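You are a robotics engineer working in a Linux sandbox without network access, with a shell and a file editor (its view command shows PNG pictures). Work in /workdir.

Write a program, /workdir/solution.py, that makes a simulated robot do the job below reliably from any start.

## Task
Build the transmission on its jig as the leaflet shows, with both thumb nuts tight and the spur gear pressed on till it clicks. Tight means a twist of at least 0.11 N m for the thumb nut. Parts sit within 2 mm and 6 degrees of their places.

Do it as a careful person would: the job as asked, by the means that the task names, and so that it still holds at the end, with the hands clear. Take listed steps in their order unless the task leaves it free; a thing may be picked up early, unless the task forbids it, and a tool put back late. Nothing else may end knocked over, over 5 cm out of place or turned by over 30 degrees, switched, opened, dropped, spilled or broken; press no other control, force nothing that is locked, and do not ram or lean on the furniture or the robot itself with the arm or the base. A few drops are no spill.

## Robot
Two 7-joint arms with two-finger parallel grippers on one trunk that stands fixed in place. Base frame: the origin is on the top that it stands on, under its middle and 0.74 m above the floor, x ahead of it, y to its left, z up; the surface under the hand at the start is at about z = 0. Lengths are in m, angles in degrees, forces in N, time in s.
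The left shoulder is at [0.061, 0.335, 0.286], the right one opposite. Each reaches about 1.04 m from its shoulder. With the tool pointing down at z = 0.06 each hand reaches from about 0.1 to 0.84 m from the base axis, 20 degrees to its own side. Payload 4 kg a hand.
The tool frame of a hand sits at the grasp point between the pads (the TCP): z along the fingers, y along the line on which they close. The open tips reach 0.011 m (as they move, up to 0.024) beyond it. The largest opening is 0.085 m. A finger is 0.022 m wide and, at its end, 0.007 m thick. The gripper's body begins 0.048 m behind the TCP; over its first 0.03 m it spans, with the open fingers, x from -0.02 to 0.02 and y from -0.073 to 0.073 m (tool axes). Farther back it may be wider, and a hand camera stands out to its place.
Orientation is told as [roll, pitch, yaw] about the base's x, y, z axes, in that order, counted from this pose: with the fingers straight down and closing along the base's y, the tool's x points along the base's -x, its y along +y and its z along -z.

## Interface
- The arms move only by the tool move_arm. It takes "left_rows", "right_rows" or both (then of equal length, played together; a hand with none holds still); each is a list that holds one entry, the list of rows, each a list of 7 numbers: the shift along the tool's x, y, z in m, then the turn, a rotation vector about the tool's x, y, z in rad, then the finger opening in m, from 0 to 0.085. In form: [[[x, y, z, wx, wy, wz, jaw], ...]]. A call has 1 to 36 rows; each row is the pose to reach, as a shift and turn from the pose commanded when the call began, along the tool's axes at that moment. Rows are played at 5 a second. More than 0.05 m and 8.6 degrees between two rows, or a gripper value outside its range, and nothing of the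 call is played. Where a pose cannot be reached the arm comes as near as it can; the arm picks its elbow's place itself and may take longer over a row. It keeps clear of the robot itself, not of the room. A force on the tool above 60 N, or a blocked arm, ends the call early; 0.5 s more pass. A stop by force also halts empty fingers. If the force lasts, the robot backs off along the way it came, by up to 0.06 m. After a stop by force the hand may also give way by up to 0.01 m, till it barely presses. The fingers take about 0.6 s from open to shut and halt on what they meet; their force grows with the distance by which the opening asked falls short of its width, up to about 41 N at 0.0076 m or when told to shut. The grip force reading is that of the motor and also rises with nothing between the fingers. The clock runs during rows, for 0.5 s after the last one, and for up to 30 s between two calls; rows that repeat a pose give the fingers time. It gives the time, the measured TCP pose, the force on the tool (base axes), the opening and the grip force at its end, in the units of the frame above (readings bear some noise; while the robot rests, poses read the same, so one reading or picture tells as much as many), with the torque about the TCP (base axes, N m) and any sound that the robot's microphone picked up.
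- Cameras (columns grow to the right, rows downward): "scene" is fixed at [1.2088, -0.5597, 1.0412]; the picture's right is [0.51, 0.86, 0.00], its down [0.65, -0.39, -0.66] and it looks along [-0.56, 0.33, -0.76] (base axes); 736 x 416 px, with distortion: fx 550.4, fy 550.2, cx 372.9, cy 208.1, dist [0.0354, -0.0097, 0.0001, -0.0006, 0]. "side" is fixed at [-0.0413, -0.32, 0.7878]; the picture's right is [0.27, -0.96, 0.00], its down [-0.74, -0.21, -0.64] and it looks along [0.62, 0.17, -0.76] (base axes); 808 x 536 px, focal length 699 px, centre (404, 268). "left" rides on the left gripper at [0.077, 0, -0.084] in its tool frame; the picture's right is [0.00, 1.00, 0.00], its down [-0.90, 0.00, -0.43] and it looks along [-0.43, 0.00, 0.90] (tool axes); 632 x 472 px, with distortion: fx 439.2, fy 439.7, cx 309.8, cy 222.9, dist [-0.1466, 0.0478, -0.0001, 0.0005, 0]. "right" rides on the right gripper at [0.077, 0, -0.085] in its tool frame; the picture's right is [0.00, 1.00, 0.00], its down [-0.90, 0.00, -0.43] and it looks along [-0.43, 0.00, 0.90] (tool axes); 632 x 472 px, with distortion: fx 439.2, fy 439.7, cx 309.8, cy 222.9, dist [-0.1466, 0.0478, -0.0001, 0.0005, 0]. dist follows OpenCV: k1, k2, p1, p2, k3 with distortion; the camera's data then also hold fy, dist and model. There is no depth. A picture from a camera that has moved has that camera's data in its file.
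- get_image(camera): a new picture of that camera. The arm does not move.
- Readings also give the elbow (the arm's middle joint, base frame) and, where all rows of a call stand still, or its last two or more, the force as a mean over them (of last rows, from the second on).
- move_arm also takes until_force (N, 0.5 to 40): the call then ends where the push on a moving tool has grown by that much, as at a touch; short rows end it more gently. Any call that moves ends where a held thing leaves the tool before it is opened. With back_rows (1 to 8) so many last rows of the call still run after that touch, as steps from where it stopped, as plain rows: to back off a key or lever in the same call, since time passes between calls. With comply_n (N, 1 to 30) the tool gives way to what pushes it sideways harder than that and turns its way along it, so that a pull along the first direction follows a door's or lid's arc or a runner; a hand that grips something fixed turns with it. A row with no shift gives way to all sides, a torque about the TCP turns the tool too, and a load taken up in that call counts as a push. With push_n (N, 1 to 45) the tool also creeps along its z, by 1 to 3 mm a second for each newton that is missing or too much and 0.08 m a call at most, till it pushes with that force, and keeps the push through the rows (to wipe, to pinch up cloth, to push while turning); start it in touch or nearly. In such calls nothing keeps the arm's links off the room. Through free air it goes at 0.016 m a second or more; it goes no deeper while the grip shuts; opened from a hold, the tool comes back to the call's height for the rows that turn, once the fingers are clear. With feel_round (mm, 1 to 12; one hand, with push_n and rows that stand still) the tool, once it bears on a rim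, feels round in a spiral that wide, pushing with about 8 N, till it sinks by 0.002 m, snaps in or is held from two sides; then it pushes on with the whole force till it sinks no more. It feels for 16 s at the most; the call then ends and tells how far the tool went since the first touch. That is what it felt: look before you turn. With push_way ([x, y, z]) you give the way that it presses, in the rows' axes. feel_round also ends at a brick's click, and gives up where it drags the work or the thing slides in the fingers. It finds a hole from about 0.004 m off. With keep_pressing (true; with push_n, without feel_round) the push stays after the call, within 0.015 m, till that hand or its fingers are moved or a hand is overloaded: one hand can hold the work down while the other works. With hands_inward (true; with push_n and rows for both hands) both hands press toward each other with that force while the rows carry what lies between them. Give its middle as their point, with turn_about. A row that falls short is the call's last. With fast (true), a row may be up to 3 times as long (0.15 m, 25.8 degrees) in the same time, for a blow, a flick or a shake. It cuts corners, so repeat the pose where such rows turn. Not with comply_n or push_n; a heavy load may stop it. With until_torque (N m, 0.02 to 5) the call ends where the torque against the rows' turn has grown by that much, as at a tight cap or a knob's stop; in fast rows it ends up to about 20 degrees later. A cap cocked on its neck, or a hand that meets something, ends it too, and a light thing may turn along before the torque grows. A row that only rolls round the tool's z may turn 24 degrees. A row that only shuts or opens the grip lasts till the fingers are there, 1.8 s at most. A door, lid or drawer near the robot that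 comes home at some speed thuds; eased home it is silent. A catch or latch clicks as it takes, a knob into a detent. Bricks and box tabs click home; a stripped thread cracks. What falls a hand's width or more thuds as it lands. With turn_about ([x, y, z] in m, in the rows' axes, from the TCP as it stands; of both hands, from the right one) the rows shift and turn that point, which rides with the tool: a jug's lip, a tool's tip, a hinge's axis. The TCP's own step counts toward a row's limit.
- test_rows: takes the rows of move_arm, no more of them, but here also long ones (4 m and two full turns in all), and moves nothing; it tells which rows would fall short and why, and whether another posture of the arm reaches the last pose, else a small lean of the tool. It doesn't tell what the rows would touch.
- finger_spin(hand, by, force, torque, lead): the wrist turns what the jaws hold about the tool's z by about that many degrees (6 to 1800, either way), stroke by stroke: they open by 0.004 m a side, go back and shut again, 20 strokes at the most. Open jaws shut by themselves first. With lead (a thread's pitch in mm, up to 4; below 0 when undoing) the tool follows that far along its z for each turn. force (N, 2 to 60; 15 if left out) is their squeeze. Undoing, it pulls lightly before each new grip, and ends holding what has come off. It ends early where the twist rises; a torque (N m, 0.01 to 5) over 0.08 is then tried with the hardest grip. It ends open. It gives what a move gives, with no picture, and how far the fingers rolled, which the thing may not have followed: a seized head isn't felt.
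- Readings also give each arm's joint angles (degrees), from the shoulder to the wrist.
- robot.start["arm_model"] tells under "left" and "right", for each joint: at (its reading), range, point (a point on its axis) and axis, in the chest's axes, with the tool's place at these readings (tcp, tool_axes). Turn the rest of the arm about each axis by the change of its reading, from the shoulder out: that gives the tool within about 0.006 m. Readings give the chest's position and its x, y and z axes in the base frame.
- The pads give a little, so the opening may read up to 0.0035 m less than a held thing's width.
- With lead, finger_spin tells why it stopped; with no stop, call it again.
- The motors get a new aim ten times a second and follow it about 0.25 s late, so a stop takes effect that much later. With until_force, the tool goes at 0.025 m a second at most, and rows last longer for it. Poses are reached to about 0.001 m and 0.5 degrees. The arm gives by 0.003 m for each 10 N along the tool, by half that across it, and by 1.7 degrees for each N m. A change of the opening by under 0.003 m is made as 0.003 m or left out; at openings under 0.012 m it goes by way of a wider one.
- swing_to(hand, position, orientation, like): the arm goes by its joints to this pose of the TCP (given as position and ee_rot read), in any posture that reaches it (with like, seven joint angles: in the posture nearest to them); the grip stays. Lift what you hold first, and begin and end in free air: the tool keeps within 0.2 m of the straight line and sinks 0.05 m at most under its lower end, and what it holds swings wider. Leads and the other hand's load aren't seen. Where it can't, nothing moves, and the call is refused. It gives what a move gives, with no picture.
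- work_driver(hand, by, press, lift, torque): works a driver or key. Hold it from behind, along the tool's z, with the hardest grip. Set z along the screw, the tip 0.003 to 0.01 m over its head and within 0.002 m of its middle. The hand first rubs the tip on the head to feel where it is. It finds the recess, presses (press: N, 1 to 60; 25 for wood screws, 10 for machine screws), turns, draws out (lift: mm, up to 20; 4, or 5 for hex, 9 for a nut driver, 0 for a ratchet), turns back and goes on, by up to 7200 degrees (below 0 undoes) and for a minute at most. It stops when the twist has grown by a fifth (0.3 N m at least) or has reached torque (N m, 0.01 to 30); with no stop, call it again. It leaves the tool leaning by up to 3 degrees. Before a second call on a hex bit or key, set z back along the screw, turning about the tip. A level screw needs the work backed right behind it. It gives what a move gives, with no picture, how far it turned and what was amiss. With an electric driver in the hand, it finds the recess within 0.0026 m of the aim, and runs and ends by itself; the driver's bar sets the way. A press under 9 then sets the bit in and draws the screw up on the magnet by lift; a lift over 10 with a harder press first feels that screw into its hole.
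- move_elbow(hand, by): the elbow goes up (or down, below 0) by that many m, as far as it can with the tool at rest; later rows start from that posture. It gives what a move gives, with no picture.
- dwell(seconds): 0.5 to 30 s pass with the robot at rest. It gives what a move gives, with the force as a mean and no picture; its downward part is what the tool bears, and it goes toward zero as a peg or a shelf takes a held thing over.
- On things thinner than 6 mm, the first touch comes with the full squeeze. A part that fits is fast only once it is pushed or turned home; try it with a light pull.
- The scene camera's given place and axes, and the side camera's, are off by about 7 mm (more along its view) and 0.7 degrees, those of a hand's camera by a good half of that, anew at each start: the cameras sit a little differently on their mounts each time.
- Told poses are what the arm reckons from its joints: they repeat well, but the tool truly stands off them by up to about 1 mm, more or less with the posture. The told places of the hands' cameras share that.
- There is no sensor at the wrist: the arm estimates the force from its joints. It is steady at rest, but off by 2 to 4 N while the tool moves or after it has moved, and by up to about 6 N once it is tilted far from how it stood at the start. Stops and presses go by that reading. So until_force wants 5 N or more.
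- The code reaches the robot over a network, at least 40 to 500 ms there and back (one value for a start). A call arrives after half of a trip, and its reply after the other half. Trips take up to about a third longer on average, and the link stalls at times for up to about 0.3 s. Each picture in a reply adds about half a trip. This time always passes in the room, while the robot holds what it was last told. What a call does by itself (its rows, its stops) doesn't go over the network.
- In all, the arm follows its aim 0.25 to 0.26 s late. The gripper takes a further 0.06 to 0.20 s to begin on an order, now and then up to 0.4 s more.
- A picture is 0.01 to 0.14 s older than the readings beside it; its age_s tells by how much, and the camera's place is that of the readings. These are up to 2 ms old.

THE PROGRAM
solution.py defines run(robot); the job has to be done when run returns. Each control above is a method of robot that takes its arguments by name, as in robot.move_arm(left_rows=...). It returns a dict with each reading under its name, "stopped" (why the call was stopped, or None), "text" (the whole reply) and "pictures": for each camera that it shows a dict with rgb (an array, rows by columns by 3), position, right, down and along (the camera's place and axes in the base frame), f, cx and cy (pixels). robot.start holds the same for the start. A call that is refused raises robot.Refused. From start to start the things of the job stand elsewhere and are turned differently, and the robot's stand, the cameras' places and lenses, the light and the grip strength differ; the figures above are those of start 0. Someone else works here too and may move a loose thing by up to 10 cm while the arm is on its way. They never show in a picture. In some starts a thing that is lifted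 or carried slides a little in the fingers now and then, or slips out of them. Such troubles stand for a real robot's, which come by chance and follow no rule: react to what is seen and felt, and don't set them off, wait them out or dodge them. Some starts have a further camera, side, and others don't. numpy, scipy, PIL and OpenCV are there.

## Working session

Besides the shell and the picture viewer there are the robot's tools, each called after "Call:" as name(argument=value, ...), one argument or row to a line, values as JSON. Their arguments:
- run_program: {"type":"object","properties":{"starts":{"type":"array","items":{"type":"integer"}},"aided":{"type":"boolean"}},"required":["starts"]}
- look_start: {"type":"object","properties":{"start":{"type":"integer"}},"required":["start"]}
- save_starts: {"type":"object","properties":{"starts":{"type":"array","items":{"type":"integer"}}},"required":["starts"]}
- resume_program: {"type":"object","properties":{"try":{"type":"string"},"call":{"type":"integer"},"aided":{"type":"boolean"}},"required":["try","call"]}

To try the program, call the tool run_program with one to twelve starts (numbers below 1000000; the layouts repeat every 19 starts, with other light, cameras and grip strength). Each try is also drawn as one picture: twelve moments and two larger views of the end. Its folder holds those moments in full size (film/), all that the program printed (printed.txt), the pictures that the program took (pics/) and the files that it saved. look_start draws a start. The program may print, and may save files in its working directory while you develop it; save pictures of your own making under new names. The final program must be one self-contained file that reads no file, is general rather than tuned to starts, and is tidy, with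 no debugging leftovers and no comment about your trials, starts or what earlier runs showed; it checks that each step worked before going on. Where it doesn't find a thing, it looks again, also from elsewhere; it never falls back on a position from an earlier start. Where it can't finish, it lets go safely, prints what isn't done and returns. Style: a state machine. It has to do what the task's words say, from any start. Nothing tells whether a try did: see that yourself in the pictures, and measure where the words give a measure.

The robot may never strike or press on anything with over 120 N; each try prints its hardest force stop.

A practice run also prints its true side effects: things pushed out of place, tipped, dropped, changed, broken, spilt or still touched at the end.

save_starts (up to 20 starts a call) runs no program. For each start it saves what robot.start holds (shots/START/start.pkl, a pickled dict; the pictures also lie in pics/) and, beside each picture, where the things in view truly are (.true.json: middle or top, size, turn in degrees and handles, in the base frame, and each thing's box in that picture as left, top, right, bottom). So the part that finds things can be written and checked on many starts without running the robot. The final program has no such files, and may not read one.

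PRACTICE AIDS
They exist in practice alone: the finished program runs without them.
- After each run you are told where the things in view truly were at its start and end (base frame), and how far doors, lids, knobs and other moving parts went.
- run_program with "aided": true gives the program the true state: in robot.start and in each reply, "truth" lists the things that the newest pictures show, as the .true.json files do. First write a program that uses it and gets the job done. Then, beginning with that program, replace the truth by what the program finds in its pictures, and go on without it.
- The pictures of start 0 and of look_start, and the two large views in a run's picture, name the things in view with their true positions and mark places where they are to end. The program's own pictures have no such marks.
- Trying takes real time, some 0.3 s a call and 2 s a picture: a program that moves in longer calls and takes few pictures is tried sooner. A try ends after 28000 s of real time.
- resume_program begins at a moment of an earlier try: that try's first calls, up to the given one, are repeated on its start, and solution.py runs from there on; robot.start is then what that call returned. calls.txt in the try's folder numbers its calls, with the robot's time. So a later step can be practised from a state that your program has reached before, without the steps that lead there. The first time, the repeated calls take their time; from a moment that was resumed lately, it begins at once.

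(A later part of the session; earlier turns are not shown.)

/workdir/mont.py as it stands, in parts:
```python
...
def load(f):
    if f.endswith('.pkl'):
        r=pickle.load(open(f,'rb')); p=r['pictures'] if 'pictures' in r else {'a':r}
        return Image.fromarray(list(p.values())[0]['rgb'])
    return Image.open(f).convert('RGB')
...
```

```bash
cd /workdir && cat lib0.py geo.py mont.py ba.py
```

```text
import numpy as np, pickle, time
from scipy.spatial.transform import Rotation as Rot
R0=np.diag([-1.,1,-1])
def ori(roll=0,pitch=0,yaw=0): return Rot.from_euler('xyz',[roll,pitch,yaw],degrees=True).as_matrix()@R0
def rpy(R): return Rot.from_matrix(R@R0).as_euler('xyz',degrees=True)
class Arm:
    def __init__(s,robot,hand):
        s.r=robot;s.h=hand;s.last=robot.start
        s.p=np.array(s.last[hand+'_position']);s.R=ori(*s.last[hand+'_ee_rot']);s.jaw=min(0.085,s.last[hand+'_finger_gap'])
    def meas(s): return np.array(s.last[s.h+'_position']),ori(*s.last[s.h+'_ee_rot'])
    def rows(s,p,R,jaw,step=0.04,ang=8.):
        dp=s.R.T@(np.array(p)-s.p);w=Rot.from_matrix(s.R.T@R).as_rotvec()
        n=int(max(1,np.ceil(np.linalg.norm(dp)/step),np.ceil(np.degrees(np.linalg.norm(w))/ang)))
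        return [[*map(float,dp*k/n),*map(float,w*k/n),float(jaw)] for k in range(1,n+1)]
    def go(s,p,R=None,jaw=None,step=0.04,ang=8.,hold=0,verbose=True,**kw):
        R=s.R if R is None else R; jaw=s.jaw if jaw is None else jaw
        rows=s.rows(p,R,jaw,step,ang)
        rows+= [rows[-1]]*hold
        s.last=s.r.move_arm(**{s.h+'_rows':[rows]},**kw)
        s.p=np.array(p,float);s.R=R;s.jaw=jaw
        if verbose: print('go',s.h,np.round(p,4),np.round(rpy(R),1),'->',s.brief(),list(s.last['pictures']))
        mp,mR=s.meas()
        if s.last['stopped'] or np.linalg.norm(mp-s.p)>0.004:
            print('SHORT',[l for l in s.last['text'].split('\n') if not l.startswith(('left_','right_','chest'))]); s.p,s.R=mp,mR
        return s.last
    def brief(s):
        l=s.last;h=s.h
        return f"t={l['time_s']} p={l[h+'_position']} r={l[h+'_ee_rot']} F={l[h+'_ft_force']} T={l[h+'_torque']} gap={l[h+'_finger_gap']} gf={l[h+'_gripper_force']} q={l[h+'_joint angles']} stop={l['stopped']}"
    def snap(s,name):
        r=s.r.get_image(camera=s.h)
        pickle.dump({**r,'state':{k:v for k,v in s.last.items() if k!='pictures'}},open(name+'.pkl','wb'))
        return r
CAM=np.array([0.077,0,-0.085]);ALONG=np.array([-0.4311,0,0.9023])
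def viewpose(T,yaw,tilt,dist):
    R=ori(0,25.5-tilt,yaw)
    return np.array(T)-R@(CAM+ALONG*dist),R
import numpy as np, pickle, cv2
from scipy.spatial.transform import Rotation as Rot
from scipy.optimize import least_squares
def loadpic(f):
    r=pickle.load(open(f,'rb')); return list(r['pictures'].values())[0] if 'pictures' in r else r
class Cam:
    def __init__(s,p,corr=np.zeros(6)):
        s.pic=p;s.rgb=p['rgb']
        R=np.array([p['right'],p['down'],p['along']]).T
        u,_,v=np.linalg.svd(R);R=u@v
        s.c=np.array(p['position'])+R@corr[:3];s.R=R@Rot.from_rotvec(corr[3:]).as_matrix()
        s.f=np.array([p['f'],p.get('fy',p['f'])]);s.pp=np.array([p['cx'],p['cy']]);s.d=np.array(p.get('dist',np.zeros(5)))
    def proj(s,P):
        q=(np.asarray(P)-s.c)@s.R;x=q[...,0]/q[...,2];y=q[...,1]/q[...,2]
        k1,k2,p1,p2,k3=s.d;r=x*x+y*y;g=1+r*(k1+r*(k2+r*k3))
        return np.stack([x*g+2*p1*x*y+p2*(r+2*x*x),y*g+p1*(r+2*y*y)+2*p2*x*y],-1)*s.f+s.pp
    def ray(s,uv):
        uv=np.asarray(uv,float);n=(uv-s.pp)/s.f;xy=n.copy();k1,k2,p1,p2,k3=s.d
        for _ in range(12):
            x,y=xy[...,0],xy[...,1];r=x*x+y*y;g=1+r*(k1+r*(k2+r*k3))
            xy=(n-np.stack([2*p1*x*y+p2*(r+2*x*x),p1*(r+2*y*y)+2*p2*x*y],-1))/g[...,None]
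        return np.concatenate([xy,np.ones_like(xy[...,:1])],-1)@s.R.T
    def plane(s,uv,z):
        d=s.ray(uv);return s.c+d*((z-s.c[2])/d[...,2])[...,None]
import sys,pickle,numpy as np
from PIL import Image
def load(f):
    if f.endswith('.pkl'):
        r=pickle.load(open(f,'rb')); p=r['pictures'] if 'pictures' in r else {'a':r}
        return Image.fromarray(list(p.values())[0]['rgb'])
    return Image.open(f).convert('RGB')
def mont(ims,cols,out):
    W=max(i.width for i in ims);H=max(i.height for i in ims)
    M=Image.new('RGB',(W*cols,H*((len(ims)+cols-1)//cols)))
    for j,i in enumerate(ims): M.paste(i,((j%cols)*W,(j//cols)*H))
    M.save(out)
if __name__=='__main__':
    mont([load(f) for f in sys.argv[3:]],int(sys.argv[2]),sys.argv[1])
"""dev: edge based bundle adjustment of shapes (mm units in models)"""
from geo import *
from scipy.ndimage import gaussian_filter1d
def circ(cx,cy,r,z,n=32,a0=0,a1=360):
    a=np.radians(a0+(a1-a0)*(np.arange(n)+.5)/n);c,s=np.cos(a),np.sin(a)
    return np.c_[cx+r*c,cy+r*s,0*a+z],np.c_[-s,c,0*a]
def line(p,q,n=10):
    p,q=np.array(p,float),np.array(q,float);t=(np.arange(n)+.5)[:,None]/n
    return p+(q-p)*t,np.tile((q-p)/np.linalg.norm(q-p),(n,1))
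def cat(*e): return np.concatenate([a[0] for a in e]),np.concatenate([a[1] for a in e])
def sil(cx,cy,r,z0,z1,eye,n=8):
    d=eye[:2]-[cx,cy];f=np.arctan2(d[1],d[0]);h=np.arccos(min(1,r/np.linalg.norm(d)))
    return cat(*[line((cx+r*np.cos(f+k*h),cy+r*np.sin(f+k*h),z0),(cx+r*np.cos(f+k*h),cy+r*np.sin(f+k*h),z1),n) for k in(-1,1)])
def pear(r1,r2,L,z,n=1):
    a=np.degrees(np.arccos((r1-r2)/L));c,s=np.cos(np.radians(a)),np.sin(np.radians(a))
    return cat(circ(0,0,r1,z,40*n,a,360-a),circ(L,0,r2,z,16*n,-a,a),line((r1*c,r1*s,z),(L+r2*c,r2*s,z),20*n),line((L+r2*c,-r2*s,z),(r1*c,-r1*s,z),20*n))
def hull(circles,z0,z1):
    a=np.radians(np.arange(0,360,7.5));N=np.c_[np.cos(a),np.sin(a)]
    b=np.max([N@[x,y]+r for x,y,r in circles],0)
    return np.r_[np.c_[N,0*a],[[0,0,1],[0,0,-1]]],np.r_[b,z1,-z0]
def hidden(P,eye,solids,shrink=0.35):
    h=np.zeros(len(P),bool);D=eye-P
    for A,b in solids:
        num=(b-shrink)-P@A.T;den=D@A.T;den[np.abs(den)<1e-9]=1e-9;t=num/den
        h|=np.maximum(np.where(den<0,t,-1e9).max(1),0)<np.minimum(np.where(den>0,t,1e9).min(1),1)
    return h
def fingermask(uv):
    u,v=uv.T
    return (v>272)&((u<180)|(u>452))|(u<4)|(u>627)|(v<4)|(v>467)
def search(img,uv,n,reach,spread=1.):
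    s=np.arange(-reach-3,reach+3.01,.5);t=n[:,::-1]*[1,-1];prof=0
    for k in (-1,0,1):
        q=(uv[:,None]+s[None,:,None]*n[:,None]+k*spread*t[:,None]).astype(np.float32)
        prof=prof+cv2.remap(img,q[...,0],q[...,1],cv2.INTER_CUBIC,borderMode=cv2.BORDER_REPLICATE)/3
    g=np.linalg.norm(gaussian_filter1d(prof,1.4,axis=1,order=1),axis=2)*2
    pk=np.zeros_like(g,bool);pk[:,1:-1]=(g[:,1:-1]>=g[:,:-2])&(g[:,1:-1]>g[:,2:]);pk[:,np.abs(s)>reach]=False
    sc=np.sqrt(g)*np.exp(-.5*(s/(.7*reach))**2)*pk;i=np.clip(sc.argmax(1),1,len(s)-2);r=np.arange(len(uv))
    a,b,c=g[r,i-1],g[r,i],g[r,i+1];off=s[i]+.25*(a-c)/np.minimum(a-2*b+c,-1e-6)
    return uv+off[:,None]*n,np.where(sc.max(1)>0,b,0)
def adjust(groups,par,fixed,corr,reaches=(10,7,5,3,2.5,2),corr_sig=(.004,.007),view_sig=(.0004,.001),thr=2.5,prior={},verbose=True):
    """groups: list of (pics, posekey, modelfn). pose params posekey+x,y,a (mm,deg); modelfn(par,eye)->(P,T),solids"""
    names=[k for k in par if k not in fixed];views=[(p,k,m) for pics,k,m in groups for p in pics];nv=len(views)
    x=np.r_[[par[k] for k in names],corr*1000,np.zeros(6*nv)];nn=len(names);x0=x.copy()
    imgs=[p['rgb'].astype(np.float32) for p,_,_ in views]
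    def setup(x,i):
        q=dict(par);q.update(zip(names,x[:nn]));p,k,m=views[i];cam=Cam(p,(x[nn:nn+6]+x[nn+6+6*i:nn+12+6*i])/1000)
        R=Rot.from_euler('z',q[k+'a'],degrees=True).as_matrix();t=np.array([q[k+'x'],q[k+'y'],q.get(k+'z',0)])
        eye=(cam.c*1000-t)@R;(P,T),sol=m(q,eye)
        return cam,(P@R.T+t)/1000,T@R.T,P,eye,sol
    for reach in reaches:
        H=np.zeros((len(x),len(x)));g=np.zeros(len(x));allr=[];out=[]
        for i in range(nv):
            cam,W,T,P,eye,sol=setup(x,i);uv=cam.proj(W);t=cam.proj(W+1e-5*T)-uv;t/=np.linalg.norm(t,axis=1)[:,None];n=t[:,::-1]*[1,-1]
            ok=~hidden(P,eye,sol)&~fingermask(uv);m,st=search(imgs[i],uv,n,reach);vis=ok.copy();ok&=st>thr
            r=((uv-m)*n).sum(1);w=ok*np.minimum(st/10,1)/(1+(r/(reach*.25))**2)/0.5**2
            idx=list(range(nn+6))+list(range(nn+6+6*i,nn+12+6*i));J=np.zeros((len(r),len(idx)))
            for j,k in enumerate(idx):
                y=x.copy();y[k]+=.01;c2,W2=setup(y,i)[:2];J[:,j]=((c2.proj(W2)-uv)*n).sum(1)/.01
            H[np.ix_(idx,idx)]+=J.T@(J*w[:,None]);g[idx]+=J.T@(w*r);allr.append(r[ok]);out.append((uv[vis],m[ok]))
        sig=np.r_[[prior.get(k,10.) for k in names],np.repeat(corr_sig,3)*1000,np.tile(np.repeat(view_sig,3)*1000,nv)]
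        H+=np.diag(1/sig**2);g+=(x-x0)/sig**2;x=x-np.linalg.solve(H,g)
    sd=np.sqrt(np.diag(np.linalg.inv(H)));q=dict(par);q.update(zip(names,x[:nn]))
    if verbose:
        print('mad',np.median(np.abs(np.concatenate(allr))).round(3),'corr',x[nn:nn+6].round(2),sd[nn:nn+6].round(2))
        print(' '.join(f'{k}={q[k]:.2f}({s:.2f})' for k,s in zip(names,sd)))
    return q,x[nn:nn+6]/1000,[(v[0]['rgb'],o) for v,o in zip(views,out)],x[nn+6:].reshape(-1,6)
def draw(item,s=2,box=None):
    from PIL import Image
    rgb,(uv,m)=item;im=cv2.resize((255*(rgb/255)**.7).astype(np.uint8),None,fx=s,fy=s,interpolation=cv2.INTER_CUBIC)
    for p in uv: cv2.circle(im,tuple(np.round((p+.5)*s-.5).astype(int)),1,(0,255,0),-1)
    im=Image.fromarray(im)
    if box: im=im.crop([b*s for b in box])
    return im
```

```bash
cd /workdir && cat t2.py t3.py; cat solution.py; ls runs/*
```

```text
from ba import *
from mont import mont
d='runs/004_start9/'
def jig(q,eye):
    g=lambda *k:[q[i] for i in k]
    xa,xb,w,zp=g('xa','xb','w','zp');L=q['L']
    E=[line((xa,-w+8,zp),(xa,w-8,zp),20),line((xb,-w+8,zp),(xb,w-8,zp),20),line((xa+8,w,zp),(xb-8,w,zp),25),line((xa+8,-w,zp),(xb-8,-w,zp),25)]
    E+=[circ(x,y,q['rs'],q['zs'],10) for x in g('sa','sb') for y in(q['sw'],-q['sw'])]
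    E+=[pear(q['R1'],q['R2'],L,q['zr']),pear(q['R1']-q['wall'],q['R2']-q['wall'],L,q['zr'])]
    E+=[circ(0,0,q['rp'],q['zf']),circ(0,0,q['rt'],q['zq'],20),circ(q['xi'],0,q['ri'],q['zf'],16),circ(L,0,q['ro'],q['zf'],16)]
    for k in(-1,1): E+=[sil(q['xs'],k*q['ys'],q['rst'],q['zr']+3,q['zt']-2,eye)]
    S=[hull([(0,0,q['R1']),(L,0,q['R2'])],15,q['zq']),hull([(30,-38,9),(30,38,9)],36,q['zq']),hull([(0,0,q['R1']),(L,0,q['R2'])],15,q['zr'])]
    P,T=cat(*E)
    return (P,T),[]
def jigvis(q,eye):
    (P,T),_=jig(q,eye);L=q['L']
    outer=[hull([(0,0,q['R1']+1),(L,0,q['R2']+1)],14,q['zr']),hull([(30,-38,9),(30,38,9)],34,q['zr'])]+[hull([(30,k*38,5)],8,70) for k in(-1,1)]
    low=P[:,2]<15;bad=low&hidden(P,eye,outer)
    # inside the case: must pass through the rim opening
    ins=(P[:,2]>25)&(P[:,2]<q['zr']-1);t=(q['zr']-P[:,2])/(eye[2]-P[:,2]);X=P+t[:,None]*(eye-P)
    A,b=hull([(0,0,q['R1']-q['wall']-.5),(L,0,q['R2']-q['wall']-.5)],0,100);bad|=ins&((X@A.T-b).max(1)>0)
    ins=np.abs(P[:,2]-q['zq'])<1e-6;t=(q['zf']-P[:,2])/(eye[2]-P[:,2]);X=P+t[:,None]*(eye-P);bad|=ins&(np.hypot(X[:,0],X[:,1])>q['rp']-.7)
    return (P,T),bad
import ba
_h=ba.hidden
ba.hidden=lambda P,eye,s: s if isinstance(s,np.ndarray) else _h(P,eye,s)
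def cover(q,eye):
    L=q['L'];zc=q['zc']
    E=[pear(q['C1'],q['C2'],L,zc),circ(q['xi'],0,q['ci'],zc,16),circ(L,0,q['co'],zc,16),circ(0,0,q['bo'],q['zb']),circ(0,0,q['bi'],q['zb']),circ(0,0,q['ct'],q['zu'],20)]+[circ(q['xs'],k*q['ys'],q['cs'],zc,12) for k in(-1,1)]
    P,T=cat(*E);bad=(np.abs(P[:,0]-30)<14)&(np.abs(P[:,1])>15)&(np.abs(P[:,1])<32)&(P[:,2]==zc)
    bad|=(P[:,2]==zc)&_h(P,eye,[hull([(0,0,q['bo']+1)],0,q['zb'])])
    ins=P[:,2]==q['zu'];t=(q['zb']-P[:,2])/(eye[2]-P[:,2]);X=P+t[:,None]*(eye-P);bad|=ins&(np.hypot(X[:,0],X[:,1])>q['bi']-.7)
    return (P,T),bad
if __name__=='__main__':
    par=dict(Jx=512.6,Jy=-70,Ja=0,xa=-41,xb=101,w=53,zp=8,sa=-33.5,sb=93,sw=45,rs=3.3,zs=9,R1=31.5,R2=18.5,wall=3,L=66.4,zr=46,rp=14.4,zf=35,rt=7.5,zq=31,xi=41.6,ri=4.2,ro=4.2,xs=31,ys=38,rst=2.7,zt=68,
      Cx=695+24.7*np.cos(np.radians(28)),Cy=-178-24.7*np.sin(np.radians(28)),Ca=152,C1=31.5,C2=18.5,zc=15,ci=4.3,co=5.3,bo=17,bi=14.4,zb=19,ct=6.6,zu=14,cs=3.3)
    J=[loadpic(d+f'jig{i}.pkl') for i in range(10)];C=[loadpic(d+f'cover{i}.pkl') for i in range(5)]
    # cover start from the top view
    cam=Cam(C[0]);rgb=C[0]['rgb'].astype(float);v,u=np.nonzero(rgb[...,0]>1.6*rgb[...,2]+10);W=cam.plane(np.c_[u,v],0.012)[:,:2].mean(0)*1000
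    par['Cx'],par['Cy']=W-22*np.array([np.cos(np.radians(152)),np.sin(np.radians(152))])
    pose=['Jx','Jy','Ja','Cx','Cy','Ca']
    q,corr,o,vc=adjust([(J,'J',jigvis),(C,'C',cover)],par,[k for k in par if k not in pose],np.zeros(6),(24,20,16,12,10,8,6,5))
    q,corr,o,vc=adjust([(J,'J',jigvis),(C,'C',cover)],q,['zt'],corr,(6,5,5,4,4,3,3,2.5,2,2))
    print(vc.round(2));pickle.dump((q,corr),open('ba9.pkl','wb'))
    mont([draw(o[i],2,(130,40,490,400)) for i in (1,3,10,12)],2,'v/a.png')
from ba import *
from mont import mont
d='runs/004_start9/'
q9,corr=pickle.load(open('ba9.pkl','rb'))
def cyl(r,z0,z1): return hull([(0,0,r)],z0,z1)
def near(r,z,eye,n=24,half=80):
    f=np.degrees(np.arctan2(eye[1],eye[0]));return circ(0,0,r,z,n,f-half,f+half)
def diff(q,eye):
    E=[circ(0,0,q['dr'],q['dz1'],80),near(q['dr'],q['dz0'],eye,40),circ(0,0,q['dhr'],q['dhz'],30),sil(0,0,q['dsr'],q['dhz']+2,54,eye,12),circ(0,0,q['dtr'],q['dtz'],16)]
    return cat(*E),[cyl(q['dr']-1,q['dz0'],q['dz1']),cyl(q['dhr'],q['dz1'],q['dhz']),cyl(q['dsr'],0,56)]
def idler(q,eye):
    E=[circ(0,0,q['ir'],q['iz1'],60),near(q['ir'],q['iz0'],eye,30),circ(0,0,q['ihr'],q['ihz'],20),sil(0,0,q['isr'],q['ihz']+2,37,eye,8),circ(0,0,q['itr'],q['itz'],12)]
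    return cat(*E),[cyl(q['ir']-1,q['iz0'],q['iz1']),cyl(q['ihr'],q['iz1'],q['ihz']),cyl(q['isr'],0,38)]
def shaft(q,eye):
    E=[circ(0,0,q['sr'],q['sz1'],40),near(q['sr'],q['sz0'],eye,20),circ(0,0,q['shr'],q['shz'],16),sil(0,0,q['shr'],q['sz1']+2,q['shz']-2,eye,10),sil(0,0,q['ssr'],q['shz']+2,57,eye,8),circ(0,0,q['str'],q['stz'],12)]
    return cat(*E),[cyl(q['sr']-1,q['sz0'],q['sz1']),cyl(q['shr'],q['sz1'],q['shz']),cyl(q['ssr'],0,58)]
par=dict(Dx=400,Dy=-271,Da=0,dr=26,dz1=30,dz0=18,dhr=16,dhz=32,dsr=5.75,dtr=4.5,dtz=58,Ix=263,Iy=-157,Ia=0,ir=14,iz1=23,iz0=11,ihr=6,ihz=26,isr=4,itr=2.8,itz=40,
 Sx=516,Sy=-168,Sa=0,sr=10,sz1=24,sz0=11,shr=5,shz=46,ssr=3.7,str=2.5,stz=59)
G=[([loadpic(d+f'{n}{i}.pkl') for i in range(k)],c,m) for n,k,c,m in(('diff',5,'D',diff),('idler',5,'I',idler),('shaft',4,'S',shaft))]
pose=[a+b for a in'DIS' for b in'xy']
q,_,o,vc=adjust(G,par,[k for k in par if k not in pose],corr,(10,8,6,5),corr_sig=(1e-5,1e-5))
q,_,o,vc=adjust(G,q,['Da','Ia','Sa'],corr,(8,7,6,6,5,5,4,4,4,3),corr_sig=(1e-5,1e-5))
mont([draw(o[i],2,(200,120,420,350)) for i in (1,2,8,9,12,13)],3,'v/a.png')
import numpy as np, pickle, time
from scipy.spatial.transform import Rotation as Rot
R0=np.diag([-1.,1,-1])
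def ori(roll=0,pitch=0,yaw=0): return Rot.from_euler('xyz',[roll,pitch,yaw],degrees=True).as_matrix()@R0
def rpy(R): return Rot.from_matrix(R@R0).as_euler('xyz',degrees=True)
class Arm:
    def __init__(s,robot,hand):
        s.r=robot;s.h=hand;s.last=robot.start
        s.p=np.array(s.last[hand+'_position']);s.R=ori(*s.last[hand+'_ee_rot']);s.jaw=min(0.085,s.last[hand+'_finger_gap'])
    def meas(s): return np.array(s.last[s.h+'_position']),ori(*s.last[s.h+'_ee_rot'])
    def rows(s,p,R,jaw,step=0.04,ang=8.):
        dp=s.R.T@(np.array(p)-s.p);w=Rot.from_matrix(s.R.T@R).as_rotvec()
        n=int(max(1,np.ceil(np.linalg.norm(dp)/step),np.ceil(np.degrees(np.linalg.norm(w))/ang)))
        return [[*map(float,dp*k/n),*map(float,w*k/n),float(jaw)] for k in range(1,n+1)]
    def go(s,p,R=None,jaw=None,step=0.04,ang=8.,hold=0,verbose=True,**kw):
        R=s.R if R is None else R; jaw=s.jaw if jaw is None else jaw
        rows=s.rows(p,R,jaw,step,ang)
        rows+= [rows[-1]]*hold
        s.last=s.r.move_arm(**{s.h+'_rows':[rows]},**kw)
        s.p=np.array(p,float);s.R=R;s.jaw=jaw
        if verbose: print('go',s.h,np.round(p,4),np.round(rpy(R),1),'->',s.brief(),list(s.last['pictures']))
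        mp,mR=s.meas()
        if s.last['stopped'] or np.linalg.norm(mp-s.p)>0.004:
            print('SHORT',[l for l in s.last['text'].split('\n') if not l.startswith(('left_','right_','chest'))]); s.p,s.R=mp,mR
        return s.last
    def brief(s):
        l=s.last;h=s.h
        return f"t={l['time_s']} p={l[h+'_position']} r={l[h+'_ee_rot']} F={l[h+'_ft_force']} T={l[h+'_torque']} gap={l[h+'_finger_gap']} gf={l[h+'_gripper_force']} q={l[h+'_joint angles']} stop={l['stopped']}"
    def snap(s,name):
        r=s.r.get_image(camera=s.h)
        pickle.dump({**r,'state':{k:v for k,v in s.last.items() if k!='pictures'}},open(name+'.pkl','wb'))
        return r
CAM=np.array([0.077,0,-0.085]);ALONG=np.array([-0.4311,0,0.9023])
def viewpose(T,yaw,tilt,dist):
    R=ori(0,25.5-tilt,yaw)
    return np.array(T)-R@(CAM+ALONG*dist),R
def tip(g): return (24.3-(56-np.sqrt(56**2-(g*500-6.3)**2)))/1000
def run(robot):
    A=Arm(robot,'right')
    T={}
    for t in robot.start['truth']: T.setdefault(t['name'],[]).append(t)
    J=np.array([0.5146,-0.070])
    def say(tag):
        l=A.last;print(tag,l['time_s'],np.round((np.array(l['right_position'])-A.p)*1000,1),l['right_position'],l['right_ee_rot'],l['right_ft_force'],l['right_torque'][2],l['right_finger_gap'],round(l['right_joint angles'][6]),[x[:60] for x in l['text'].split('\n') if not x.startswith(('left','right_','right joints','chest','time','stops so'))])
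    def go(*a,**k): A.go(*a,verbose=False,**k)
    def raw(d,n=1,hold=0,**k):
        rows=A.rows(A.p+d,A.R,A.jaw,step=np.linalg.norm(d)/n+1e-9);A.last=robot.move_arm(right_rows=[rows+[rows[-1]]*hold],**k);A.p=A.p+d
    def truth(n):
        r=robot.get_image(camera='right');print('  truth',[(t['centre'],t['tilt'],t['yaw']) for t in r['truth'] if t['name']==n])
    def pick(c,ztip,w,name,yaw=0,extra=0.014):
        go([A.p[0],A.p[1],0.14]);go([c[0],c[1],0.14],ori(0,0,yaw),min(0.085,w+extra))
        go([c[0],c[1],ztip+tip(w)],step=0.025,hold=1);go(A.p,jaw=0.0,hold=3)
        go([c[0],c[1],0.14])
    def place(xy,zfree,zgoal,w,name,F=12,rel=0.006,yaw=0):
        go([xy[0],xy[1],0.14],ori(0,0,yaw));go([xy[0],xy[1],zfree],step=0.02,hold=2)
        go([xy[0],xy[1],zgoal],until_force=F);say(name+' down')
        if rel:
            go(A.p,jaw=w+rel,hold=2);go([xy[0],xy[1],0.13])
    go([0.55,-0.07,0.2],ori(0,0,-30));go([0.55,-0.07,0.14],hold=1);say('a')
    for d in ([.3,0,0],[.3,0,0],[.3,0,0],[-.3,0,0],[-.5,0,0],[0,.3,0],[0,.3,0],[0,-.5,0],[0,0,0],[0,0,-1],[0,0,-1]):
        raw(np.array(d)/1000);say(str(d))
    for k in range(4): raw(np.array([0,0,-0.005]),2);say('down5')
    raw(np.array([0,0,0.02]),2);say('up')
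    for k in range(3): raw(np.array([0,0,-0.007]),1,until_force=6);say('down7f')
    pick(T['large ball bearing'][0]['centre'],0.005,0.028,'b1')
    place(J,0.067,0.05,0.028,'b1',F=6,rel=0);truth('large ball bearing')
    for k in range(5): raw(np.array([0,0,-0.0025]));say('b1 push')
    raw(np.array([0,0,0.008]));go(A.p,jaw=0.034,hold=2);go([*J,0.13]);truth('large ball bearing')
    pick(T['differential gear'][0]['centre'],0.037,0.011,'diff');place(J,0.061+0.041,0.07,0.011,'diff');truth('differential gear')
    pick([0.293,0.091],0.005,0.028,'b2');place(J,0.029+0.085,0.07,0.028,'b2',F=6,rel=0);truth('large ball bearing')
    for k in range(8): raw(np.array([0,0,-0.0025]));say('b2 push')
    go(A.p,jaw=0.034,hold=2);go([*J,0.14]);truth('large ball bearing')
    s=J+[0.03,-0.038]
    pick(T['thumb nut'][1]['centre'],0.004,0.019,'n');place(s,0.028+0.075,0.08,0.019,'n',F=6,rel=0,yaw=20);truth('thumb nut')
    for k in range(5):
        n=12;st=np.radians(23.9);dz=0.0015*23.9/360
        rows=[[0,0,0,0,0,0,0.016]]*(2 if k else 0)+[[0,0,dz*i,0,0,st*i,0.016] for i in range(1,n+1)]
        A.last=robot.move_arm(right_rows=[rows],**({'until_torque':0.15} if k>2 else {}));say('stroke')
        rows=[[0,0,0,0,0,0,0.027]]*2+[[0,0,0,0,0,-st*i,0.027] for i in range(1,n+1)]
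        A.last=robot.move_arm(right_rows=[rows]);say('back');truth('thumb nut')
runs/002_start0:
calls.txt
film
film.png
jig0.pkl
jig1.pkl
jig2.pkl
jig3.pkl
leaf0.pkl
leaf1.pkl
leaf2.pkl
leaf3.pkl
leaf4.pkl
leaf5.pkl
pics
printed.txt
solution.py

runs/003_start0:
calls.txt
cover0.pkl
cover1.pkl
diff0.pkl
film
film.png
jig0.pkl
jig1.pkl
jig2.pkl
jig3.pkl
jig4.pkl
jig5.pkl
jig6.pkl
leaf0.pkl
leaf1.pkl
leaf2.pkl
pics
printed.txt
shaft0.pkl
solution.py
spur0.pkl

runs/004_start9:
calls.txt
cover0.pkl
cover1.pkl
cover2.pkl
cover3.pkl
cover4.pkl
diff0.pkl
diff1.pkl
diff2.pkl
diff3.pkl
diff4.pkl
film
film.png
fing0.pkl
fing20.pkl
fing40.pkl
fing60.pkl
fing85.pkl
idler0.pkl
idler1.pkl
idler2.pkl
idler3.pkl
idler4.pkl
jig0.pkl
jig1.pkl
jig2.pkl
jig3.pkl
jig4.pkl
jig5.pkl
jig6.pkl
jig7.pkl
jig8.pkl
jig9.pkl
pics
printed.txt
shaft0.pkl
shaft1.pkl
shaft2.pkl
shaft3.pkl
solution.py

runs/005_start9:
calls.txt
dif_held.pkl
dif_lift.pkl
dif_own.pkl
dif_pre.pkl
dif_side.pkl
film
film.png
grip_40.pkl
grip_front.pkl
grip_open.pkl
grip_side.pkl
idl_held.pkl
idl_lift.pkl
idl_own.pkl
idl_pre.pkl
idl_side.pkl
l0.pkl
pics
printed.txt
solution.py
top_held.pkl
top_lift.pkl
top_own.pkl
top_pre.pkl
top_side.pkl

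runs/006_start7:
b1_done.pkl
b1_held.pkl
b1_near.pkl
b1_over.pkl
b1_pre.pkl
b2_done.pkl
b2_held.pkl
b2_near.pkl
b2_over.pkl
b2_pre.pkl
calls.txt
cover_done.pkl
cover_held.pkl
cover_near.pkl
cover_over.pkl
cover_pre.pkl
diff_done.pkl
diff_held.pkl
diff_near.pkl
diff_over.pkl
diff_pre.pkl
end.pkl
film
film.png
idler_done.pkl
idler_held.pkl
idler_near.pkl
idler_over.pkl
idler_pre.pkl
nut0_done.pkl
nut0_held.pkl
nut0_near.pkl
nut0_over.pkl
nut0_pre.pkl
nut1_done.pkl
nut1_held.pkl
nut1_near.pkl
nut1_over.pkl
nut1_pre.pkl
pics
printed.txt
shaft_done.pkl
shaft_held.pkl
shaft_near.pkl
shaft_over.pkl
shaft_pre.pkl
solution.py
spur_held.pkl
spur_near.pkl
spur_over.pkl
spur_pre.pkl

runs/007_start7:
b1_done.pkl
b1_held.pkl
b1_near.pkl
b1_over.pkl
b1_pre.pkl
b2_done.pkl
b2_held.pkl
b2_near.pkl
b2_over.pkl
b2_pre.pkl
calls.txt
cover_down.pkl
cover_held.pkl
cover_near.pkl
cover_over.pkl
cover_pre.pkl
diff_done.pkl
diff_held.pkl
diff_near.pkl
diff_over.pkl
diff_pre.pkl
end.pkl
film
film.png
idler_done.pkl
idler_held.pkl
idler_near.pkl
idler_over.pkl
idler_pre.pkl
nut0_done.pkl
nut0_held.pkl
nut0_near.pkl
nut0_over.pkl
nut0_pre.pkl
nut1_done.pkl
nut1_held.pkl
nut1_near.pkl
nut1_over.pkl
nut1_pre.pkl
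pics
printed.txt
shaft_done.pkl
shaft_held.pkl
shaft_near.pkl
shaft_over.pkl
shaft_pre.pkl
solution.py
spur_held.pkl
spur_near.pkl
spur_over.pkl
spur_pre.pkl

runs/008_start7:
a.pkl
b.pkl
c.pkl
calls.txt
film
film.png
pics
printed.txt
solution.py

runs/009_start9:
calls.txt
film
film.png
pics
printed.txt
solution.py
```

View /workdir/start0/pics/000_scene.png

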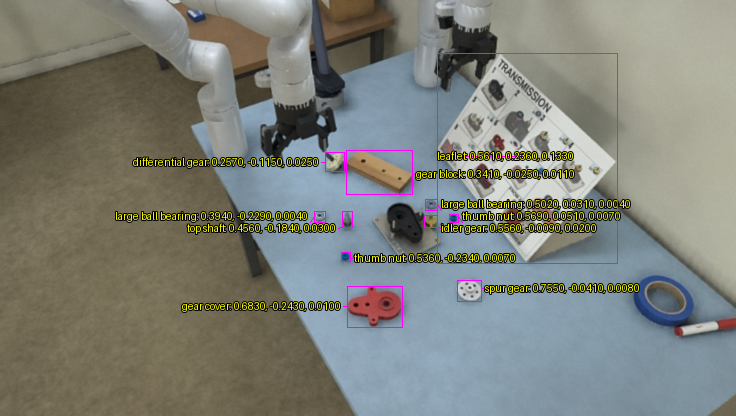

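```bash
cd /workdir && python3 mont.py v/a.png 3 runs/007_start7/{b1_pre,b1_held,b1_near,diff_held,cover_held,nut0_pre}.pkl && python3 - <<'E'
import pickle
s=pickle.load(open('shots/0/start.pkl','rb'))
print({k:v for k,v in s.items() if k not in('pictures','text')})
E
```

```text
{'stopped': None, 'time_s': 0.0, 'left_position': [0.4422, 0.1273, 0.309], 'left_ee_rot': [0.0, 0.0, 0.0], 'left_ft_force': [0.0, 0.0, 0.0], 'left_torque': [0.0, 0.0, 0.0], 'left_finger_gap': 0.0853, 'left_gripper_force': 0.1, 'left_joint angles': [6.7, 20.1, -30.1, 84.5, 10.2, 78.1, 142.6], 'left_elbow': [0.2012, 0.3199, 0.6822], 'right_position': [0.4649, -0.2814, 0.2987], 'right_ee_rot': [0.1, -0.1, -0.1], 'right_ft_force': [0.0, 0.0, 0.0], 'right_torque': [0.0, 0.0, 0.0], 'right_finger_gap': 0.0853, 'right_gripper_force': 0.0, 'right_joint angles': [-41.0, 37.2, -83.4, 89.7, 37.0, 86.2, 136.4], 'right_elbow': [0.2409, -0.502, 0.625], 'chest position': [0.0001, -0.0002, 0.2859], 'chest axes': [[1.0, -0.0002, 0.0], [0.0002, 1.0, 0.0], [0.0, 0.0, 1.0]], 'arm_model': {'left': {'at': [6.68, 20.1, -30.15, 84.48, 10.16, 78.11, 142.59], 'range': [[-175.0, 175.0], [-126.0, 126.0], [-175.0, 175.0], [2.0, 145.0], [-175.0, 175.0], [-117.0, 117.0], [-175.0, 175.0]], 'point': [[0.06, 0.33, -0.1283], [0.0606, 0.3353, 0.0], [0.1332, 0.3333, 0.1976], [0.2013, 0.3197, 0.3963], [0.3598, 0.1907, 0.3546], [0.442, 0.1276, 0.3328], [0.442, 0.1274, 0.1653]], 'axis': [[0.0, 0.0, -1.0], [0.1163, 0.9932, 0.0], [0.3413, -0.04, 0.9391], [0.5691, 0.804, -0.1726], [0.7775, -0.5944, -0.2054], [0.6074, 0.7944, 0.0], [0.0005, -0.0003, -1.0]], 'slides': [False, False, False, False, False, False, False], 'tcp': [0.4421, 0.1274, 0.0233], 'tool_axes': [[-1.0, -0.0001, -0.0005], [-0.0001, 1.0, -0.0003], [0.0005, -0.0003, -1.0]]},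 'right': {'at': [-41.04, 37.2, -83.44, 89.67, 36.97, 86.2, 136.43], 'range': [[-175.0, 175.0], [-126.0, 126.0], [-175.0, 175.0], [2.0, 145.0], [-175.0, 175.0], [-117.0, 117.0], [-175.0, 175.0]], 'point': [[0.06, -0.33, -0.1283], [0.0565, -0.3341, 0.0], [0.1482, -0.4224, 0.1676], [0.2408, -0.502, 0.339], [0.3883, -0.3549, 0.3294], [0.4648, -0.282, 0.3226], [0.4649, -0.2816, 0.1551]], 'axis': [[0.0, 0.0, 1.0], [0.6566, 0.7542, 0.0], [-0.456, 0.3969, -0.7966], [-0.5218, 0.6058, 0.6006], [-0.7236, -0.6872, 0.0646], [-0.6886, 0.7251, 0.0006], [-0.0009, -0.0016, 1.0]], 'slides': [False, False, False, False, False, False, False], 'tcp': [0.465, -0.2814, 0.0131], 'tool_axes': [[-1.0, 0.0008, -0.0009], [0.0008, 1.0, 0.0017], [0.0009, 0.0016, -1.0]]}}}
```

View /workdir/v/a.png

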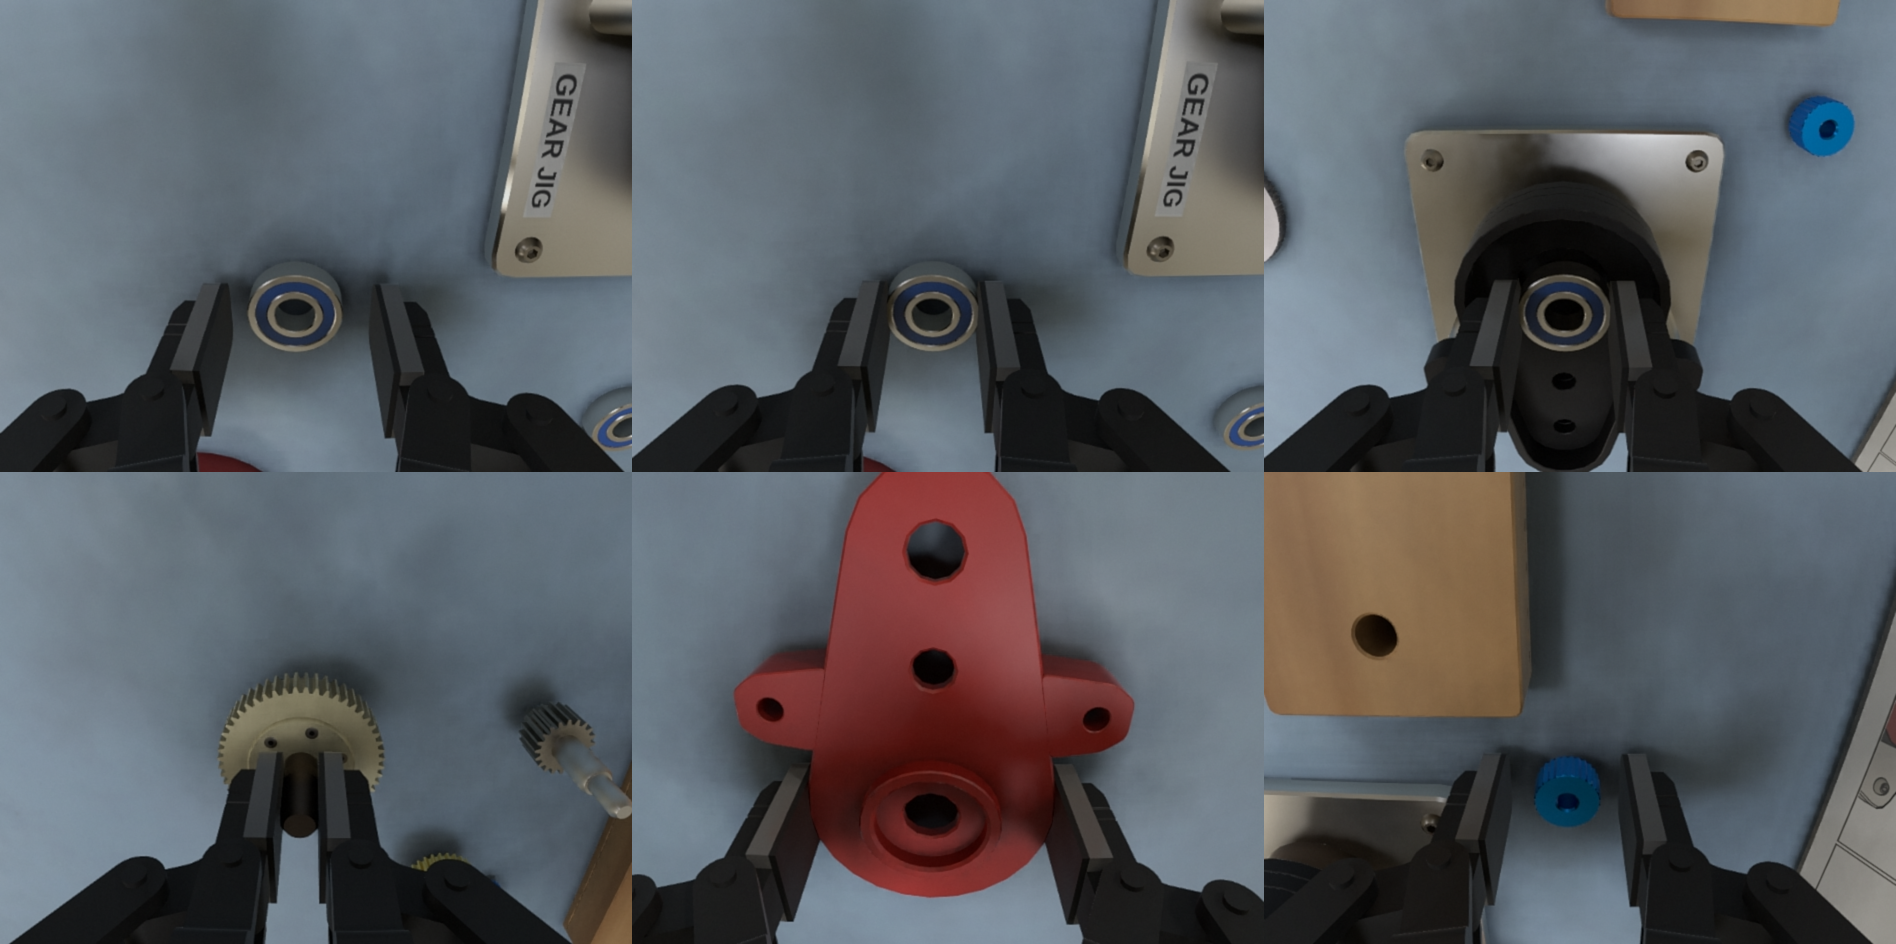

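```bash
cd /workdir && df -h . | tail -1; du -sh runs/* ; ls runs/007_start7/pics | head -8; cat runs/007_start7/pics/$(ls runs/007_start7/pics | grep json | head -1); head -20 runs/007_start7/calls.txt | cut -c1-200; python3 - <<'E'
import pickle
r=pickle.load(open('runs/007_start7/b1_pre.pkl','rb'))
p=r['pictures']['right'];print({k:v for k,v in p.items() if k!='rgb'});print(r['state']['text']);print(r['truth'][0])
E
```

```text
/dev/vda        252G  1.8G   80G   3% /
19M	runs/002_start0
25M	runs/003_start0
49M	runs/004_start9
31M	runs/005_start9
62M	runs/006_start7
62M	runs/007_start7
15M	runs/008_start7
11M	runs/009_start9
000_left.json
000_left.png
000_right.json
000_right.png
000_scene.json
000_scene.png
000_side.json
000_side.png
{"position": [0.2895, 0.0848, 0.4552], "right": [-0.0, 1.0, -0.0018], "down": [0.9025, 0.0008, 0.4307], "along": [0.4307, -0.0017, -0.9025], "f": 439.2, "cx": 309.8, "cy": 222.9, "fy": 439.7, "dist": [-0.1466, 0.0478, -0.0001, 0.0005, 0], "model": "radial", "age_s": 0.046}1 2.1 s move_arm
2 8.8 s swing_to
3 10.2 s move_arm
4 12.0 s move_arm
5 13.9 s move_arm
6 14.0 s get_image
7 15.9 s move_arm
8 16.0 s get_image
9 17.5 s move_arm
10 18.9 s move_arm
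11 19.0 s get_image
12 20.9 s move_arm
13 21.1 s get_image
14 22.5 s move_arm
15 24.0 s move_arm
16 25.0 s move_arm
17 25.1 s get_image
18 25.3 s get_image
19 26.8 s move_arm
20 27.8 s move_arm
{'position': array([ 0.5508, -0.1802,  0.112 ]), 'right': array([0.e+00, 1.e+00, 5.e-04]), 'down': array([ 9.007e-01, -3.000e-04,  4.346e-01]), 'along': array([ 4.346e-01,  5.000e-04, -9.007e-01]), 'f': 439.2, 'cx': 309.8, 'cy': 222.9, 'fy': 439.7, 'dist': array([-1.466e-01,  4.780e-02, -1.000e-04,  5.000e-04,  0.000e+00]), 'model': 'radial', 'age_s': 0.047}
time_s: 13.9
left_position: [0.3597, 0.2902, 0.4701]
left_ee_rot: [0.1, -0.1, 24.9]
left_ft_force: [0.0, 0.6, 0.2]
left_torque: [-0.12, -0.04, 0.13]
left_finger_gap: 0.0851
left_gripper_force: 0.1
left_joint angles: [3.5, -0.4, -3.9, 77.0, 0.1, 103.4, 147.7]
left_elbow: [0.0568, 0.336, 0.7071]
right_position: [0.6287, -0.1796, 0.0283]
right_ee_rot: [0.1, -0.2, 0.0]
right_ft_force: [1.1, 0.2, 0.7]
right_torque: [0.12, 0.18, 0.22]
right_finger_gap: 0.0416
right_gripper_force: 0.0
right_joint angles: [1.1, 57.6, -27.4, 73.6, 28.2, 55.2, 146.4]
right_elbow: [0.4141, -0.329, 0.514]
right joints allow a turn about the tool's z of: [360.0, -40.0]
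chest position: [-0.0001, 0.0, 0.286]
chest axes: [[1.0, 0.0, 0.0], [0.0, 1.0, 0.0], [0.0, 0.0, 1.0]]
{'name': 'differential gear', 'centre': [0.307, -0.197, 0.029], 'size': [0.051, 0.051, 0.058], 'yaw': 105.0, 'tilt': 0, 'foot_top_z': [0.0, 0.058]}
```

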